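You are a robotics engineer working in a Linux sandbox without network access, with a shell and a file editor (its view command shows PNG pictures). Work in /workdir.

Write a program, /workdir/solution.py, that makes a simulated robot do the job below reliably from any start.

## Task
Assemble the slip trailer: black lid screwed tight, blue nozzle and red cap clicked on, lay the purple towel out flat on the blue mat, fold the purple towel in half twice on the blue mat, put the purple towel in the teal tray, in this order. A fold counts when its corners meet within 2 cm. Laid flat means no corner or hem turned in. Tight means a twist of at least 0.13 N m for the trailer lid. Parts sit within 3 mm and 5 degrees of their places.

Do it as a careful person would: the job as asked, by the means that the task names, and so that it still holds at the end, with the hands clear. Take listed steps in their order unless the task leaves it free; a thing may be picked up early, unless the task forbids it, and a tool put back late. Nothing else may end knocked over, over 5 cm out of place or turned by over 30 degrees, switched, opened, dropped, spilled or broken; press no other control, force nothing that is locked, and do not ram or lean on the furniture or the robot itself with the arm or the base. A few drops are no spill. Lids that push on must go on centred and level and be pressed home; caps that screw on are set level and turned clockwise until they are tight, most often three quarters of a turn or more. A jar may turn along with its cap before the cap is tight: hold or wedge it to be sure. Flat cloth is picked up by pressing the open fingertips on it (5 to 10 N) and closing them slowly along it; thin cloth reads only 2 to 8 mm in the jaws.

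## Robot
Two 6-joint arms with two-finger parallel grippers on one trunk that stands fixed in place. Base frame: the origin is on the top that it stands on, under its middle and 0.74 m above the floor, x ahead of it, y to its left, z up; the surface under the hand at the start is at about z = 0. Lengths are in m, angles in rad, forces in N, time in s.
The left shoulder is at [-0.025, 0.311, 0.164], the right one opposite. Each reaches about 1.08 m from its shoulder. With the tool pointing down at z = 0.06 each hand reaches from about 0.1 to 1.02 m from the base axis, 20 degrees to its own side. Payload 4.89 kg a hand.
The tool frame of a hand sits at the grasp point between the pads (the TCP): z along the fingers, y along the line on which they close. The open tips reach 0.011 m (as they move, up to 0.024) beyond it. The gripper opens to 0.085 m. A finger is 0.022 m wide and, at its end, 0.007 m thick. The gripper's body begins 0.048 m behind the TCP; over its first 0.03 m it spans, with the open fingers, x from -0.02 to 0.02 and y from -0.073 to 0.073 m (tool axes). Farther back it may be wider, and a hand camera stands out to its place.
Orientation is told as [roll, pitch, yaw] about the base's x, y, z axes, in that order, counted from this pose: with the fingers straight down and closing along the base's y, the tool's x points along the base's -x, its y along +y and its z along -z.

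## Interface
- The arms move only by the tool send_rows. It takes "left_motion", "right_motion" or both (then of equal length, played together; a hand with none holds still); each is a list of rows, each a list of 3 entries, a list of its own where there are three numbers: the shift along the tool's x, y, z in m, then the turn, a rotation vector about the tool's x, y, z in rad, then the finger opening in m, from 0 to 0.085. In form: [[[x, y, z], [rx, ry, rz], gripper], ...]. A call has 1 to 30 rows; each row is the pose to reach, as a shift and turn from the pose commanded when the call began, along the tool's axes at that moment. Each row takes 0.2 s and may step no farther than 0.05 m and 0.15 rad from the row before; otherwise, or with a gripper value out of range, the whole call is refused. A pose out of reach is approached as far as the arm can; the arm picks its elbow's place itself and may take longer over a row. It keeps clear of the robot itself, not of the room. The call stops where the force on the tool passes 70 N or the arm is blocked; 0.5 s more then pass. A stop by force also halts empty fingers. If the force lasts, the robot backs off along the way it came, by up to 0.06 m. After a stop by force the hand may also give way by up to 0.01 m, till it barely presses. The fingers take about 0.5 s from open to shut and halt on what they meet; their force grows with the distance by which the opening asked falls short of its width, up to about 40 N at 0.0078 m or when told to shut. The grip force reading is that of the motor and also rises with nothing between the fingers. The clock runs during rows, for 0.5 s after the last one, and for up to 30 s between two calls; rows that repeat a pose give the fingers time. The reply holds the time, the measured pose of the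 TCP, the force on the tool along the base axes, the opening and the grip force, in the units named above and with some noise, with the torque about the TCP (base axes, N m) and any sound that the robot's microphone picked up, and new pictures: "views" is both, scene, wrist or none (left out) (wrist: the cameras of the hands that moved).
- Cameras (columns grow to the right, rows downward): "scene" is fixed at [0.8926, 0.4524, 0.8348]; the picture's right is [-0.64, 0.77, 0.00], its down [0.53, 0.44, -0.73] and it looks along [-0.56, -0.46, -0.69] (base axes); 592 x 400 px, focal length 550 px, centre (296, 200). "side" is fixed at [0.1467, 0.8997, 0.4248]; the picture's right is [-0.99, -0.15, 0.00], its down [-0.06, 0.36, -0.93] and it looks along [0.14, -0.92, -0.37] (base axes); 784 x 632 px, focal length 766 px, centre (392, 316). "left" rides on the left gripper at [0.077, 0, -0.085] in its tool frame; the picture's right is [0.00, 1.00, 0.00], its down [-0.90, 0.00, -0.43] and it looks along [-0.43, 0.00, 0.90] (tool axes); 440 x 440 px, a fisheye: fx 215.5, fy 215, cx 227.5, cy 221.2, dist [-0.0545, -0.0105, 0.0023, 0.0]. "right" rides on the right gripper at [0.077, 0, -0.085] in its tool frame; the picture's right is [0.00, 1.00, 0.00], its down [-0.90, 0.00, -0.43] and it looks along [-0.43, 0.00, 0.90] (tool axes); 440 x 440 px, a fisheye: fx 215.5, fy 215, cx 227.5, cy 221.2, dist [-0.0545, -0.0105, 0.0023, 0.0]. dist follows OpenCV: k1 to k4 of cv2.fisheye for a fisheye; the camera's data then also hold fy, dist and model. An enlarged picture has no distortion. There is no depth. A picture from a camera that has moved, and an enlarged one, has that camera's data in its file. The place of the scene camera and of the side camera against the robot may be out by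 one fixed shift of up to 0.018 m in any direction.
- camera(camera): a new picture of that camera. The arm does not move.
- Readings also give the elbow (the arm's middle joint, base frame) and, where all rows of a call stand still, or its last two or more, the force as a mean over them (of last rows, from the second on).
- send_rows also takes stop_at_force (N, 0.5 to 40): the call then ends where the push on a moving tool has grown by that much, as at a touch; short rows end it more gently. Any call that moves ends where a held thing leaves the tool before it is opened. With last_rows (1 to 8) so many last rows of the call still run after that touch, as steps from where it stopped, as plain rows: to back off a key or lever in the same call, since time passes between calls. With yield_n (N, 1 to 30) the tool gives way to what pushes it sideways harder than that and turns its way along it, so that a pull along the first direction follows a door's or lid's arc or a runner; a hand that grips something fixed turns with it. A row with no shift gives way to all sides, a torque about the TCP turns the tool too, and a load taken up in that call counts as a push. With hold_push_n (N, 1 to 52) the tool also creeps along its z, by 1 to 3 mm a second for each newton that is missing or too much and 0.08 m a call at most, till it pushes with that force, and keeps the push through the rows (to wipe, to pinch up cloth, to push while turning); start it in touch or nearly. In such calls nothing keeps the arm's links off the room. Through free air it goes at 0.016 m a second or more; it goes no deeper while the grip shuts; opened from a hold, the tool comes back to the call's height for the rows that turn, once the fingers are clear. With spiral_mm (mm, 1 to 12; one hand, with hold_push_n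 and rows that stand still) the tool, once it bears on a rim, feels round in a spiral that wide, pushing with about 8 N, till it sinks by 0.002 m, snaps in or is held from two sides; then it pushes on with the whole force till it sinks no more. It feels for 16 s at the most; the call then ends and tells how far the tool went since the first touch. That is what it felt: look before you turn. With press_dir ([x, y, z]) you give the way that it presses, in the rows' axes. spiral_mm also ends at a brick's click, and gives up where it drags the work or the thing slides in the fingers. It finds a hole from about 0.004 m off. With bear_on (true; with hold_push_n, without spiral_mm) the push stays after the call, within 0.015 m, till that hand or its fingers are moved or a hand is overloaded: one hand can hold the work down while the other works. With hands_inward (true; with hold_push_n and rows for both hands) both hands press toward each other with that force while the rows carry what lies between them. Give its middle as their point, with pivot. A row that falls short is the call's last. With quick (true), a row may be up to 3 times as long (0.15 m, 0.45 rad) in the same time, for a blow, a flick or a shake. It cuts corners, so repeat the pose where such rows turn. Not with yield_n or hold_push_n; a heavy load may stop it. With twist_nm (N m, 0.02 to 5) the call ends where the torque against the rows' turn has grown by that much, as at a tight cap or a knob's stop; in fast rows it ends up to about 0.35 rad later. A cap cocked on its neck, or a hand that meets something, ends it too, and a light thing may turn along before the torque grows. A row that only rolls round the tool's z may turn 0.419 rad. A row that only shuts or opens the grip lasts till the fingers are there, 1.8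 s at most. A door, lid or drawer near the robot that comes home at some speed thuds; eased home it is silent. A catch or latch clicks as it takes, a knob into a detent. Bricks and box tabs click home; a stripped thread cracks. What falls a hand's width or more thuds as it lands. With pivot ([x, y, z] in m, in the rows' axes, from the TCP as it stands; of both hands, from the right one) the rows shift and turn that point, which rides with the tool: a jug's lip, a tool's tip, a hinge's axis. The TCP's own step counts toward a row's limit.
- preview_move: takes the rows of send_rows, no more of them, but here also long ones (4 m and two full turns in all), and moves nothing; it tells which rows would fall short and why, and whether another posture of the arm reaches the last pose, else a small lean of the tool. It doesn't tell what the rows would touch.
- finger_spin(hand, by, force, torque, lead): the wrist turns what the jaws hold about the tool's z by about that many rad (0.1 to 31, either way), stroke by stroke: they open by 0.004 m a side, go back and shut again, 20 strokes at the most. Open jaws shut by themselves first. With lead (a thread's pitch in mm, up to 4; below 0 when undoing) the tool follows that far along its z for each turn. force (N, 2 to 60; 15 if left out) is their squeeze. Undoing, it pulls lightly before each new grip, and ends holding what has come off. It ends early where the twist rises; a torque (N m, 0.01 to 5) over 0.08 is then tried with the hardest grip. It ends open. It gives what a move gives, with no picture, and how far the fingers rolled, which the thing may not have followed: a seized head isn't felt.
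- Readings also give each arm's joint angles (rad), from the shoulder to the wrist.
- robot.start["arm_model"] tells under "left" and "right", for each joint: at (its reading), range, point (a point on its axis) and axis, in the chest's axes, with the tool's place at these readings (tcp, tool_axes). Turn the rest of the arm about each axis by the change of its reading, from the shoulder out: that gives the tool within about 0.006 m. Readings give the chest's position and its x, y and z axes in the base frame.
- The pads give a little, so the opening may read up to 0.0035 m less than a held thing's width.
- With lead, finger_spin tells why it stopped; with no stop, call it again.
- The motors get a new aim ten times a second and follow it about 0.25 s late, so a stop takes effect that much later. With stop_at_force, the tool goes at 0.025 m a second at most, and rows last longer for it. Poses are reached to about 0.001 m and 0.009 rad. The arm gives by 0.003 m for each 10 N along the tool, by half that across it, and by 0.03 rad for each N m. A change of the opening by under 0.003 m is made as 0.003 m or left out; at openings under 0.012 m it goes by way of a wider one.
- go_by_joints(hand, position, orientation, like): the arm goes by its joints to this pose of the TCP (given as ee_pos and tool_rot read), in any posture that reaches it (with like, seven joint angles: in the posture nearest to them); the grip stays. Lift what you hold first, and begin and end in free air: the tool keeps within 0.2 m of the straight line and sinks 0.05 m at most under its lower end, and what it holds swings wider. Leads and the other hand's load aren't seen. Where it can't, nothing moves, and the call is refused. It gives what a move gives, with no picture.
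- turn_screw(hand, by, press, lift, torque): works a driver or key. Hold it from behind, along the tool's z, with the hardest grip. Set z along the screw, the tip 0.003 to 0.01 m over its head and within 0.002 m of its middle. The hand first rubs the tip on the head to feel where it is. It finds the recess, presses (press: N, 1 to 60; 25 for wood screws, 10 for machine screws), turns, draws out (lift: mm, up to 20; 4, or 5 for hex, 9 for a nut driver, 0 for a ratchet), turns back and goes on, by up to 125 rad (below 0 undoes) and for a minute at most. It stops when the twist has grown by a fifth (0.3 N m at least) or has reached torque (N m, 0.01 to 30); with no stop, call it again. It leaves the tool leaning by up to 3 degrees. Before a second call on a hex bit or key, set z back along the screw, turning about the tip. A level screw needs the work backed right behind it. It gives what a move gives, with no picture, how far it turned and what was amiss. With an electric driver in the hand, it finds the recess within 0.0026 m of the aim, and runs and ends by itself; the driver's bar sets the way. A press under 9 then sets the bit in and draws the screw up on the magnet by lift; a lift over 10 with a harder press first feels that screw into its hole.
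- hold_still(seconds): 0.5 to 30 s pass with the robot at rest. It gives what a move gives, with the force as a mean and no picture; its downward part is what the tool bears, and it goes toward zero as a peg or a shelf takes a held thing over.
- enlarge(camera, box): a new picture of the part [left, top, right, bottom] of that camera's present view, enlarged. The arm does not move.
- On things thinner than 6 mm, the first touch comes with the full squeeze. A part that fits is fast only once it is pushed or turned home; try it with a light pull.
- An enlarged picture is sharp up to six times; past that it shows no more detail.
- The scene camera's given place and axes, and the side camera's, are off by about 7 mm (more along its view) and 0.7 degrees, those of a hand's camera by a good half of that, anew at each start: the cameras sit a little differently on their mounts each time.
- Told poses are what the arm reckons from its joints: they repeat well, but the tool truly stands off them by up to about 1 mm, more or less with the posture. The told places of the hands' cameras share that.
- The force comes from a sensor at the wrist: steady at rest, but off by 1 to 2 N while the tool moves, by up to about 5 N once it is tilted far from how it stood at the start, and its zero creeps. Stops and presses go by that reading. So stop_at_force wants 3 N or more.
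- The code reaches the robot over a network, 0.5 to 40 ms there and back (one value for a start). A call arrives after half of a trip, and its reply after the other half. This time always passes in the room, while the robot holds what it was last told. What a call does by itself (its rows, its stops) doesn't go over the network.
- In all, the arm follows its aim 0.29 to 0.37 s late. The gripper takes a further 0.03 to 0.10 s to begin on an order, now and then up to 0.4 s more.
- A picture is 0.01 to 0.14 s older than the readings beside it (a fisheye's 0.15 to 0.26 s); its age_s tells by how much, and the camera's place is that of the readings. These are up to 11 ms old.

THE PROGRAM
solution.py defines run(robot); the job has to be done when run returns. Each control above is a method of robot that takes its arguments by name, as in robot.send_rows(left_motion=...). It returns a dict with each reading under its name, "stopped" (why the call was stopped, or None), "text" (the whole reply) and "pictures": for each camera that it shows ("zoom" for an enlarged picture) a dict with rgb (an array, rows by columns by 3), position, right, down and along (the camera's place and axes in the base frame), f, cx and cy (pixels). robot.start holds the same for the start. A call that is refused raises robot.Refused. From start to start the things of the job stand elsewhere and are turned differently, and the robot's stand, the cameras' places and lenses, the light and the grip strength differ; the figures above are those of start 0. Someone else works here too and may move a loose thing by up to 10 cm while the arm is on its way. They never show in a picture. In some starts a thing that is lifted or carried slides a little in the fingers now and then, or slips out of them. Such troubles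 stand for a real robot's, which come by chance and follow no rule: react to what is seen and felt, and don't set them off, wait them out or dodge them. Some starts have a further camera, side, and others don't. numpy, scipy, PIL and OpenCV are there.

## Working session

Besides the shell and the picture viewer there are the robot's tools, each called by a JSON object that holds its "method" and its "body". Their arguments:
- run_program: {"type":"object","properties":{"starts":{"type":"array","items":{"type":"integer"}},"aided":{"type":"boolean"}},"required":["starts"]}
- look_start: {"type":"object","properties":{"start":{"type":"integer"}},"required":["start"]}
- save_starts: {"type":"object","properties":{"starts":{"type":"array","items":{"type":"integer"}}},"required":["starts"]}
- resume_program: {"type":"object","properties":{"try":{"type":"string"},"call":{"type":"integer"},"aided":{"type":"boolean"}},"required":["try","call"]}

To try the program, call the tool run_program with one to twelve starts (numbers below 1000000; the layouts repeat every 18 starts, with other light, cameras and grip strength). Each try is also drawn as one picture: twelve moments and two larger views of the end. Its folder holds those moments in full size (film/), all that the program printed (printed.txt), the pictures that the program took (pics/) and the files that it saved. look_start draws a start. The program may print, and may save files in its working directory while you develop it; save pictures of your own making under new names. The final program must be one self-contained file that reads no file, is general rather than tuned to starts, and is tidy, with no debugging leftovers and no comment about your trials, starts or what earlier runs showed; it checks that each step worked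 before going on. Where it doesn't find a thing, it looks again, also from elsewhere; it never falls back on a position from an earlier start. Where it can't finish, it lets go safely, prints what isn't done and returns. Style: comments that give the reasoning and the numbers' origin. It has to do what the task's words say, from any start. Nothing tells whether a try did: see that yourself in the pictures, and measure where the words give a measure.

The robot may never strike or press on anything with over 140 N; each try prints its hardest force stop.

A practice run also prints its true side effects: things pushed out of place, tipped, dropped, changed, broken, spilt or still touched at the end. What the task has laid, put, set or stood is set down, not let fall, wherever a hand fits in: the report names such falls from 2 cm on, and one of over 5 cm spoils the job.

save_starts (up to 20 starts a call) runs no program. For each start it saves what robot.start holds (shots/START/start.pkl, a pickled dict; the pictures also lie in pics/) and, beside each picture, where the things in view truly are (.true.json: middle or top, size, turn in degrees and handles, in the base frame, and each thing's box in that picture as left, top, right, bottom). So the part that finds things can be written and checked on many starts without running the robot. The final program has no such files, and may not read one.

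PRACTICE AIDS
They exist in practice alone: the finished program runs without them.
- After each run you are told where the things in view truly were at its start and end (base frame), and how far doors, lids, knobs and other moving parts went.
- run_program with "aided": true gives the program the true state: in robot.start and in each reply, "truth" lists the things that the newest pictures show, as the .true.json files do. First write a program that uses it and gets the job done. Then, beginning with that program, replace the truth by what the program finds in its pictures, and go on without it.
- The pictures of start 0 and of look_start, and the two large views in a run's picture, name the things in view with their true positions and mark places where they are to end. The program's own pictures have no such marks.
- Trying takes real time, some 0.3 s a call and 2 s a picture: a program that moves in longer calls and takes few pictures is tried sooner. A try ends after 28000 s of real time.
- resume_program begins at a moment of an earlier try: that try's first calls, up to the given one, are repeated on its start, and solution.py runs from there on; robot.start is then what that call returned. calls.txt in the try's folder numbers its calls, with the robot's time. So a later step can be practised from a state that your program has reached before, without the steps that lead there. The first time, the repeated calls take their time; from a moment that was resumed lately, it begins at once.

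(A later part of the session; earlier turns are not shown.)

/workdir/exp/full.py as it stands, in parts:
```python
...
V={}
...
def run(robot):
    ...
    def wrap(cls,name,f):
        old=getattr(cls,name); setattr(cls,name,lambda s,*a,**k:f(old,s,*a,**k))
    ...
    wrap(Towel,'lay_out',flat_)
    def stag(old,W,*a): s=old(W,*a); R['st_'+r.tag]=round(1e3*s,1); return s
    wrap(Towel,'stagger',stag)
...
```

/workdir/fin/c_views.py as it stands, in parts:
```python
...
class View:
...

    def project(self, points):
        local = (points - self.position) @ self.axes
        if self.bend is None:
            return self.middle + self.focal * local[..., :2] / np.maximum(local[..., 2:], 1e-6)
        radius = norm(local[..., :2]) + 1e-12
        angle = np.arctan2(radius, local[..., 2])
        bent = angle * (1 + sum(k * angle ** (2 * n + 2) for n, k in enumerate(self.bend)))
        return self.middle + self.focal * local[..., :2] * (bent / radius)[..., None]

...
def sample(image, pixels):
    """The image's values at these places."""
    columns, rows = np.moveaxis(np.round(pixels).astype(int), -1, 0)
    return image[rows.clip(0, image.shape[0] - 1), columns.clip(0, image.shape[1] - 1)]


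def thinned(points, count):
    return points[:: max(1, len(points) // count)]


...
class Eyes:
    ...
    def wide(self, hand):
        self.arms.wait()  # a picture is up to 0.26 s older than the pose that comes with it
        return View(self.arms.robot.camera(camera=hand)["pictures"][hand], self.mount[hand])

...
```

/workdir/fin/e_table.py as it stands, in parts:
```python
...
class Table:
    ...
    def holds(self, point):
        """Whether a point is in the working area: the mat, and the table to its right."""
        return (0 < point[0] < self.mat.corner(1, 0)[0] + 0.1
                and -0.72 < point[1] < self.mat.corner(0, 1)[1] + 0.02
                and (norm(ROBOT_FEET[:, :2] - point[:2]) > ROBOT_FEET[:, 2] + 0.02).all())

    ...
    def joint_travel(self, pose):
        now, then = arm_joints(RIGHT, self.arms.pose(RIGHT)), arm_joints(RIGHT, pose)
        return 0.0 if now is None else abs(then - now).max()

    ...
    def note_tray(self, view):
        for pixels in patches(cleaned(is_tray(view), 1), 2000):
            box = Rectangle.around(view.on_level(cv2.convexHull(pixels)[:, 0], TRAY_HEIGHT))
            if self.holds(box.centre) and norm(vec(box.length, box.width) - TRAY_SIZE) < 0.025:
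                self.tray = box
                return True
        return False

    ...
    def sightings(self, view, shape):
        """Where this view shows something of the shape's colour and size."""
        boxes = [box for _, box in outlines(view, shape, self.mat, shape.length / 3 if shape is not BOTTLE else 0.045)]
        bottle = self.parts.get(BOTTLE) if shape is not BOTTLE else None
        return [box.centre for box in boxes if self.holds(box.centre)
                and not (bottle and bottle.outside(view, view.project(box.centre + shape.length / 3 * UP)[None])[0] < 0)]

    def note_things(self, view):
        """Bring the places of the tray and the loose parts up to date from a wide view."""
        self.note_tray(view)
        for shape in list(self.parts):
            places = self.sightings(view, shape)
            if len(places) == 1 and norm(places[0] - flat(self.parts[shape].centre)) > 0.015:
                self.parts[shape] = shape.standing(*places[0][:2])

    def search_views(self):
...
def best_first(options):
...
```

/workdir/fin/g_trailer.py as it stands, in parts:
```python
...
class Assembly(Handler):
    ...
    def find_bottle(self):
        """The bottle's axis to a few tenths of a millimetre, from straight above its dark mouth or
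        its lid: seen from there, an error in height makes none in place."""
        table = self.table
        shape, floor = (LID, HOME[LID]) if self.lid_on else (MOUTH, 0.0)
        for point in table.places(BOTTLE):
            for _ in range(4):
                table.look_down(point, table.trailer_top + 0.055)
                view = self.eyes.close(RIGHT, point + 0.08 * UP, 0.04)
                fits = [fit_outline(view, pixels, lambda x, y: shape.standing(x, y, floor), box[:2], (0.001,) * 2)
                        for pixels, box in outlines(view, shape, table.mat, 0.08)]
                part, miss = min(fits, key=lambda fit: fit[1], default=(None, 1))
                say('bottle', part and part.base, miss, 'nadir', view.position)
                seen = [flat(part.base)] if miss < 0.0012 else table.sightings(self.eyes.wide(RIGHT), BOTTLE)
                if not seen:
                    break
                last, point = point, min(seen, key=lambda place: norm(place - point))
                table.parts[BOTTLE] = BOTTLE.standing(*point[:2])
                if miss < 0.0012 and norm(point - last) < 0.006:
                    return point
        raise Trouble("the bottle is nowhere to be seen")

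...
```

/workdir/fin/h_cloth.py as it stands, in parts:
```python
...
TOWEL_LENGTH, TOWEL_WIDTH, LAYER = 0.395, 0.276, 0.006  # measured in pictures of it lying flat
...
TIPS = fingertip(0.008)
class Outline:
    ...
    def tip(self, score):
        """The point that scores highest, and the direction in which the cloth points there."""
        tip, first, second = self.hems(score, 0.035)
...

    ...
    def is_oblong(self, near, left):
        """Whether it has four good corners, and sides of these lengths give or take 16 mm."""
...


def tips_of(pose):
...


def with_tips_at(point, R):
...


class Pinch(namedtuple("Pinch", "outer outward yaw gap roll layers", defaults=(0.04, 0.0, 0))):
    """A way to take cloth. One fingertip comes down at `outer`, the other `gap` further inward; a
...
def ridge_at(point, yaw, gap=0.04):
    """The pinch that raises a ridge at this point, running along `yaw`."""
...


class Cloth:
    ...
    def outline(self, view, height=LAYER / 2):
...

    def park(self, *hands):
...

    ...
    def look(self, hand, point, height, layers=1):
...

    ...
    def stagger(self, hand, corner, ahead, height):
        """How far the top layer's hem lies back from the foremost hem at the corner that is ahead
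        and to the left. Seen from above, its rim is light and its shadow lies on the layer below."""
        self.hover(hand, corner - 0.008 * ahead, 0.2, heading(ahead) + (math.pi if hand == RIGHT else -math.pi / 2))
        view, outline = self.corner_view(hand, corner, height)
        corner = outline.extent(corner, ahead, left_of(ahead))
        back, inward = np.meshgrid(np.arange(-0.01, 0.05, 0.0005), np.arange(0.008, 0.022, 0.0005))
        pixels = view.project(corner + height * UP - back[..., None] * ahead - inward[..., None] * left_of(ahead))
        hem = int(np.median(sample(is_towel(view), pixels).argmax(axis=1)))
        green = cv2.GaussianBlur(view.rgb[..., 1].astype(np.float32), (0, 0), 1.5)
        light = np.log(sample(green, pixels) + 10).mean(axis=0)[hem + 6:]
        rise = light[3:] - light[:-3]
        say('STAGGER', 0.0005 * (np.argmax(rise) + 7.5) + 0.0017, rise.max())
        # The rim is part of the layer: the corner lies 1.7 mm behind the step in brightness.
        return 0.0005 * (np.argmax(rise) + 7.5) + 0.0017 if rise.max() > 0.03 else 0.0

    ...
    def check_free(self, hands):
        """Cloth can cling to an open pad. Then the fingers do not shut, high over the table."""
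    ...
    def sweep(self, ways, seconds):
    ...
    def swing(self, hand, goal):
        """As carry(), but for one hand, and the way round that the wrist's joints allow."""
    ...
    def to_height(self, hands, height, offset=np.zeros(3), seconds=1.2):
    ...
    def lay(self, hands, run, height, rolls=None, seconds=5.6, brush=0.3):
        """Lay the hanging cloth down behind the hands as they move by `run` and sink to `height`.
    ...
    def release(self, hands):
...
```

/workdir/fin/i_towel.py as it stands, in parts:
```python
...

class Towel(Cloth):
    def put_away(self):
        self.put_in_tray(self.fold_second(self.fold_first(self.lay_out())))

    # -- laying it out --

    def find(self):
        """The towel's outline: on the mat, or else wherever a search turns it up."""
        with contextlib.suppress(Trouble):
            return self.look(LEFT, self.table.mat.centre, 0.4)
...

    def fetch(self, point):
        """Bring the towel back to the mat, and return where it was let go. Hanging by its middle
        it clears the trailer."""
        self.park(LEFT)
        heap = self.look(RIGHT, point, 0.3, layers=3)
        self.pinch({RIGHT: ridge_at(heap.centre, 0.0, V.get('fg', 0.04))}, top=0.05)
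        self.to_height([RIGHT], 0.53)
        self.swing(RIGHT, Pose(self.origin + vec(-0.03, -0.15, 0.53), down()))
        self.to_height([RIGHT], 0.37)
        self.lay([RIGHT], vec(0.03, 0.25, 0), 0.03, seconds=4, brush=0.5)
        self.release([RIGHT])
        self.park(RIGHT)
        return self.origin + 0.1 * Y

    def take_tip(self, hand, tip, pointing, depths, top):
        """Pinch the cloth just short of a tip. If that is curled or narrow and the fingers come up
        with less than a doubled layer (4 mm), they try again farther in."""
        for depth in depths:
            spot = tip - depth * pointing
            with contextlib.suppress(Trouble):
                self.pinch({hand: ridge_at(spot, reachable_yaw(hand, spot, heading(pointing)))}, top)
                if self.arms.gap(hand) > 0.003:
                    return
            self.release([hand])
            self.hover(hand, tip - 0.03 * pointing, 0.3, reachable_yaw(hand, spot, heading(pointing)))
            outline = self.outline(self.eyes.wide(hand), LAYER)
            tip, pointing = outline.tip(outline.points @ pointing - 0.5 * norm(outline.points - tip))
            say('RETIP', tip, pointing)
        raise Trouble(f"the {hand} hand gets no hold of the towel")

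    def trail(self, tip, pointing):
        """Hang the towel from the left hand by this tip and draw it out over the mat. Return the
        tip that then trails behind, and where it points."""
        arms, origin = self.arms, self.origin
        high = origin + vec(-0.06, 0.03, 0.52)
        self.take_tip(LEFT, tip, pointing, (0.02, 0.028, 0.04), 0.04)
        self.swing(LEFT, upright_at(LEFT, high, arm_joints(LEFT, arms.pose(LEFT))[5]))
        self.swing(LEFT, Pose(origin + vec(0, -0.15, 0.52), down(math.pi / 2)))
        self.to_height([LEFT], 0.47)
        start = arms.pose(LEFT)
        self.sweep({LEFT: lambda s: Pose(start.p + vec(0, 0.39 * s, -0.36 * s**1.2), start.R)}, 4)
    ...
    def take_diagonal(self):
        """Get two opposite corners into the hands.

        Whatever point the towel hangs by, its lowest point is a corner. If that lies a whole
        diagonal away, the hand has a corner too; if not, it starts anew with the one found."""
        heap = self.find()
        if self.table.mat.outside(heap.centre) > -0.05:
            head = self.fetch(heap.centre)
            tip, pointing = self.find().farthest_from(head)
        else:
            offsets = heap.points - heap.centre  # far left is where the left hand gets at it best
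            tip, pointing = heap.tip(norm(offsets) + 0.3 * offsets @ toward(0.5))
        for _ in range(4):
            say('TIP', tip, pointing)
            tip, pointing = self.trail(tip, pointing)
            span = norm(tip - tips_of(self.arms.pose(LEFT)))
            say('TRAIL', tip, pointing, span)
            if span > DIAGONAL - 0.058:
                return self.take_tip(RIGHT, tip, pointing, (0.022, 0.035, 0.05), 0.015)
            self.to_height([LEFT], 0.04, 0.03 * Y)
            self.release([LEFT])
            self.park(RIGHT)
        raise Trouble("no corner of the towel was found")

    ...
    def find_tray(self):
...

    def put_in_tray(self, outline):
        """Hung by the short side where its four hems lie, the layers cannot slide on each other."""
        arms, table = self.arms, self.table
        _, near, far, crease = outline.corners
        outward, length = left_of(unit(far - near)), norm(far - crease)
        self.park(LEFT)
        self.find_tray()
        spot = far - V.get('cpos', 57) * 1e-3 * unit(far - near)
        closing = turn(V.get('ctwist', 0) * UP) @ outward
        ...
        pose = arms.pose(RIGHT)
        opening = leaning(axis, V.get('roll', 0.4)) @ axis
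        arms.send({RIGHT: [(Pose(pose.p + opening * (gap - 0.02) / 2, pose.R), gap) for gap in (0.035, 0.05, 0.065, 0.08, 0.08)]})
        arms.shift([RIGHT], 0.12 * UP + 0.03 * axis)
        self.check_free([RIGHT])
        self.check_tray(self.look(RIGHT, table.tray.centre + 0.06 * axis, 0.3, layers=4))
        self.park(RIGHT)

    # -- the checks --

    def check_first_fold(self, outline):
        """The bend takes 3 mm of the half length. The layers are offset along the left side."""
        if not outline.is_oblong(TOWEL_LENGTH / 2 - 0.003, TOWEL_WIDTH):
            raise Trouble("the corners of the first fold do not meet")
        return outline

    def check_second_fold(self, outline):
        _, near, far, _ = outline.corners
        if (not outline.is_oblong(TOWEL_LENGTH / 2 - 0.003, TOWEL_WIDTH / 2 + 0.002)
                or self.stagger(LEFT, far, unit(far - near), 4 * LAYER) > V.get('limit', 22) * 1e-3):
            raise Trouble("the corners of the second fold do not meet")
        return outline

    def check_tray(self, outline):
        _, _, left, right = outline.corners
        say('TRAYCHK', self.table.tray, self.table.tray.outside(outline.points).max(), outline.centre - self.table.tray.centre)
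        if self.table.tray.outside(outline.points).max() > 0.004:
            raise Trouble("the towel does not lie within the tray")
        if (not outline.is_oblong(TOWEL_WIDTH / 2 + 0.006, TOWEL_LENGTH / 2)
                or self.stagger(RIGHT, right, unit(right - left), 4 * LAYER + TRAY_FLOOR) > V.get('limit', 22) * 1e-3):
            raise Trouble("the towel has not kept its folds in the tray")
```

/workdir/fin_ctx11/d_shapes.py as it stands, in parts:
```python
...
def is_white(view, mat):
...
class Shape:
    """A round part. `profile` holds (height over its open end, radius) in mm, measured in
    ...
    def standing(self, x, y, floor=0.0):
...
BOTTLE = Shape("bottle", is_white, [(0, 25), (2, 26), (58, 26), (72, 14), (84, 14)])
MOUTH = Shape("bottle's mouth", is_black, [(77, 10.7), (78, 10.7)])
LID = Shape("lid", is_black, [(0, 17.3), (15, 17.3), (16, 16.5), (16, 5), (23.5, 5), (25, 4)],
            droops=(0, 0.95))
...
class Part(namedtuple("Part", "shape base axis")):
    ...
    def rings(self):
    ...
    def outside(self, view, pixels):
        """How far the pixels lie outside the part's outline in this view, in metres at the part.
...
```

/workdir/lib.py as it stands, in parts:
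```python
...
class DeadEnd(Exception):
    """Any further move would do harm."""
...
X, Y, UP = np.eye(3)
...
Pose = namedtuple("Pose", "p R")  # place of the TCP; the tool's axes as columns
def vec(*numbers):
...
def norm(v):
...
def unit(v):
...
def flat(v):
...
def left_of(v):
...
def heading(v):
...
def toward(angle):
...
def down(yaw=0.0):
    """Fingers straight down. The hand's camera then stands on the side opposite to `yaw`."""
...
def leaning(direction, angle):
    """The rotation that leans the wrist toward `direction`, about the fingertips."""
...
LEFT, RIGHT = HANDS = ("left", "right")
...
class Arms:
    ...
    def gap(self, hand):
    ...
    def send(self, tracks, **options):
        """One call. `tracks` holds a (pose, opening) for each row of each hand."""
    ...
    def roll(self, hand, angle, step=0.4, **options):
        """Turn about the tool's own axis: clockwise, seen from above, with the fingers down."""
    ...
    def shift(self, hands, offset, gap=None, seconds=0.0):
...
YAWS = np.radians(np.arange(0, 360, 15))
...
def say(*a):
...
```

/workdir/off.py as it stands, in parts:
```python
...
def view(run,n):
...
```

```bash
cd /workdir && cp -r fin fin_ctx12 && python3 - <<'E'
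def sub(p,a,b):
    s=open(p).read(); assert s.count(a)==1,(p,a,s.count(a)); open(p,'w').write(s.replace(a,b))
sub('fin/c_views.py','''    def project(self, points):
''','''    def looks_down_on(self, point):
        """Whether it is seen from within 50 degrees of above. Beyond, the table's sheen looks white."""
        return unit(self.position - point)[2] > math.cos(math.radians(50))

    def project(self, points):
''')
sub('fin/e_table.py','''        return [box.centre for box in boxes if self.holds(box.centre)
''','''        return [box.centre for box in boxes if self.holds(box.centre) and view.looks_down_on(box.centre)
''')
sub('fin/e_table.py','''        """Bring the places of the tray and the loose parts up to date from a wide view."""
        self.note_tray(view)
        for shape in list(self.parts):
            places = self.sightings(view, shape)
            if len(places) == 1 and norm(places[0] - flat(self.parts[shape].centre)) > 0.015:
                self.parts[shape] = shape.standing(*places[0][:2])
''','''        """Note what a wide view shows to have been moved, which is by 0.1 m at the most."""
        self.note_tray(view)
        for shape, part in self.parts.items():
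            places = [place for place in self.sightings(view, shape) if norm(flat(place - part.centre)) < 0.13]
            if len(places) == 1 and norm(flat(places[0] - part.centre)) > 0.015:
                self.parts[shape] = shape.standing(*places[0][:2])
''')
sub('fin/g_trailer.py','''                seen = [flat(part.base)] if miss < 0.0012 else table.sightings(self.eyes.wide(RIGHT), BOTTLE)
''','''                # A dark disc is the bottle's top only if its white shoulder shows round it.
                found = miss < 0.0012 and sample(is_white(view, table.mat), view.project(
                    SHOULDER_RING.standing(*part.base[:2]).rings())).mean() > 0.35
                seen = [flat(part.base)] if found else table.sightings(self.eyes.wide(RIGHT), BOTTLE)
''')
sub('fin/g_trailer.py','''                if miss < 0.0012 and norm(point - last) < 0.006:''','''                if found and norm(point - last) < 0.006:''')
sub('fin/d_shapes.py','''LID = Shape(''','''SHOULDER_RING = Shape("bottle's shoulder", is_white, [(63, 21.5)])
LID = Shape(''')

# towel: generic move of the folded stack, redo from the folded state
s=open('fin/i_towel.py').read()
a=s.index('    def put_in_tray(self, outline):'); b=s.index('    # -- the checks --')
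s=s[:a]+'''    def lift_folded(self, corners):
        """Hang the folded towel by the side where its four hems lie, so that the layers cannot slide
        on each other. Return how far it hangs down."""
        arms, (_, near, far, crease) = self.arms, corners
        outward = left_of(unit(far - near))
        spot = far - V.get('cpos', 57) * 1e-3 * unit(far - near)
        self.pinch({RIGHT: Pinch(spot + 0.007 * outward, outward, heading(outward) - math.pi / 2, 0.072, SCOOP_ROLL, 4)}, top=0.034)
        start = arms.pose(RIGHT)
        length = norm(far - crease) - (spot - tips_of(start)) @ outward
        self.sweep({RIGHT: lambda s: Pose(start.p - outward * (length - 0.03) * s
                                          + UP * (length + 0.02) * math.sin(s * math.pi / 2), start.R)}, 3)
        say('LIFTED', arms.gap(RIGHT), arms.reply['right_finger_force'])
        self.to_height([RIGHT], length + self.table.trailer_top + 0.06 + TIPS)
        return length

    def carry_folded(self, place, yaw):
        """Take the hanging towel, level, to where its lower end will land on `place`."""
        start = self.arms.pose(RIGHT)
        goal = with_tips_at(place + tips_of(start)[2] * UP, leaning(toward(yaw), SCOOP_ROLL) @ down(yaw - math.pi / 2))
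        self.swing(RIGHT, goal)

    def lay_folded(self, length, yaw):
        arms, axis = self.arms, toward(yaw)
        self.to_height([RIGHT], length + 0.04 + TIPS)
        self.lay([RIGHT], (length + 0.008) * axis, 0.04, V.get('lroll', 0) and {RIGHT: V.get('lroll', 0)}, seconds=4.4, brush=0.4)
        # The finger that lies on the towel stays where it is.
        pose, opening = arms.pose(RIGHT), leaning(axis, SCOOP_ROLL) @ axis
        arms.send({RIGHT: [(Pose(pose.p + opening * (gap - 0.02) / 2, pose.R), gap) for gap in (0.035, 0.05, 0.065, 0.08, 0.08)]})
        arms.shift([RIGHT], 0.12 * UP + 0.03 * axis)
        self.check_free([RIGHT])

    def put_in_tray(self, outline):
        table = self.table
        self.park(LEFT)
        self.find_tray()
        length = self.lift_folded(outline.corners)
        for last in (False, True):  # the tray may have been moved meanwhile
            axis = toward(table.tray.yaw)
            self.carry_folded(table.tray.corner(-1, 0) + 0.021 * axis - (0.069 - V.get('cpos', 57) * 1e-3) * left_of(axis), table.tray.yaw)
            if not last:
                table.note_tray(self.eyes.wide(RIGHT))
        self.lay_folded(length, table.tray.yaw)
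        self.check_tray(self.look(RIGHT, table.tray.centre + 0.06 * axis, 0.3, layers=4))
        self.park(RIGHT)

'''+s[b:]
a=s.index('    def fetch(self, point):'); b=s.index('    def take_tip(')
s=s[:a]+'''    def fetch(self, point):
        """Bring the towel back to the mat: as it came if it is still folded, else by its middle."""
        table = self.table
        self.park(LEFT)
        heap = self.look(RIGHT, point, 0.3, layers=4)
        if heap.is_oblong(*IN_TRAY):
            length = self.lift_folded(np.roll(heap.corners, -1, axis=0))
            self.carry_folded(self.origin + vec(0.03, -0.1, 0), math.pi / 2)
            self.lay_folded(length, math.pi / 2)
            return self.park(RIGHT)
        obstacles, options = table.obstacles(), []
        for share, rim, yaw in itertools.product((0, 0.35, 0.7), thinned(heap.points, 12), YAWS[::3]):
            pinch = ridge_at(heap.centre + share * (rim - heap.centre), yaw)
            room = table.room(pinch.pose(0.012), pinch.gap, obstacles)
            if room > 0:
                options.append((share + 0.05 * table.joint_travel(pinch.pose(0)) - 10 * min(room, 0.03), pinch))
        if not options:
            raise DeadEnd("the towel lies where the hand cannot get at it")
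        self.pinch({RIGHT: best_first(options)[0]}, top=0.05)
        self.to_height([RIGHT], 0.53)
        self.swing(RIGHT, Pose(self.origin + vec(-0.03, -0.15, 0.53), down()))
        self.to_height([RIGHT], 0.37)
        self.lay([RIGHT], vec(0.03, 0.25, 0), 0.03, seconds=4, brush=0.5)
        self.release([RIGHT])
        self.park(RIGHT)

    def first_tip(self):
        """The tip to begin with, and where it points: at the far left, where the left hand gets at
        it best. Of a folded towel it is the top layer's corner."""
        heap = self.find()
        if self.table.mat.outside(heap.centre) > -0.05:
            self.fetch(heap.centre)
            heap = self.find()
        if abs(heap.sides - 2 * ON_MAT).max() < 0.03:
            _, near, far, _ = self.look(LEFT, heap.centre, 0.26, layers=4).corners
            ahead = unit(far - near)
            corner, back = self.stagger(LEFT, far, ahead, 4 * LAYER)
            pointing = unit(ahead + left_of(ahead))
            return corner - back * ahead - V.get('deep', 0) * 1e-3 * pointing, pointing
        offsets = heap.points - heap.centre
        return heap.tip(norm(offsets) + 0.3 * offsets @ toward(0.5))

'''+s[b:]
a=s.index('        heap = self.find()\n        if self.table.mat.outside(heap.centre) > -0.05:\n            head'); b=s.index("        for _ in range(4):\n            say('TIP'")
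s=s[:a]+'        tip, pointing = self.first_tip()\n'+s[b:]
s=s.replace('''class Towel(Cloth):
''','''SCOOP_ROLL = 0.4  # the outer finger then reaches under all four layers
# The near and the left side of the towel folded twice. The bends take and add a few millimetres.
ON_MAT = (TOWEL_LENGTH / 2 - 0.003, TOWEL_WIDTH / 2 + 0.002)
IN_TRAY = (TOWEL_WIDTH / 2 + 0.006, TOWEL_LENGTH / 2)


class Towel(Cloth):
''')
s=s.replace("is_oblong(TOWEL_LENGTH / 2 - 0.003, TOWEL_WIDTH / 2 + 0.002)","is_oblong(*ON_MAT)").replace("is_oblong(TOWEL_WIDTH / 2 + 0.006, TOWEL_LENGTH / 2)","is_oblong(*IN_TRAY)")
s=s.replace("4 * LAYER) > V","4 * LAYER)[1] > V").replace("TRAY_FLOOR) > V","TRAY_FLOOR)[1] > V")
s=s.replace("        self.park(RIGHT)\n        self.take_diagonal()","        self.table.heap = []  # no longer a thing to keep clear of\n        self.park(RIGHT)\n        self.take_diagonal()")
open('fin/i_towel.py','w').write(s)
sub('fin/h_cloth.py','''        """How far the top layer's hem lies back from the foremost hem at the corner that is ahead
        and to the left. Seen''','''        """The corner that is ahead and to the left, and how far the top layer's hem lies back from it.
        Seen''')
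sub('fin/h_cloth.py',"        return 0.0005 * (np.argmax(rise) + 7.5) + 0.0017 if rise.max() > 0.03 else 0.0","        return corner, 0.0005 * (np.argmax(rise) + 7.5) + 0.0017 if rise.max() > 0.03 else 0.0")
sub('exp/full.py',"R['st_'+r.tag]=round(1e3*s,1)","R['st_'+r.tag]=round(1e3*s[1],1)")
sub('exp/full.py',"""    def stag(""","""    def tk(old,W,hand,tip,*a):
        old(W,hand,tip,*a); say('TOOK',hand,W.arms.gap(hand))
    wrap(Towel,'take_tip',tk)
    def stag(""")
E
./b.sh exp/full.py '[{"towel":1,"tries":3,"n":3,"vary":{"cpos":[40,57,75],"lroll":[0,0.4],"deep":[0,6],"twist":[0.12,0.18]}}]'; grep -n "def swing" -A8 fin/h_cloth.py
```

```text
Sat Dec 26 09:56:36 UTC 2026
211:    def swing(self, hand, goal):
212-        """As carry(), but for one hand, and the way round that the wrist's joints allow."""
213-        way = round_the_base(hand, self.arms.pose(hand), goal)
214-        steps = list(itertools.pairwise(map(way, np.linspace(0, 1, 9))))
215-        self.sweep({hand: way}, max(1.2, sum(norm(b.p - a.p) for a, b in steps) / 0.13,
216-                                    sum(norm(turn_between(a.R, b.R)) for a, b in steps) / 0.45))
217-
218-    def to_height(self, hands, height, offset=np.zeros(3), seconds=1.2):
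219-        poses = {hand: self.arms.pose(hand) for hand in hands}
```

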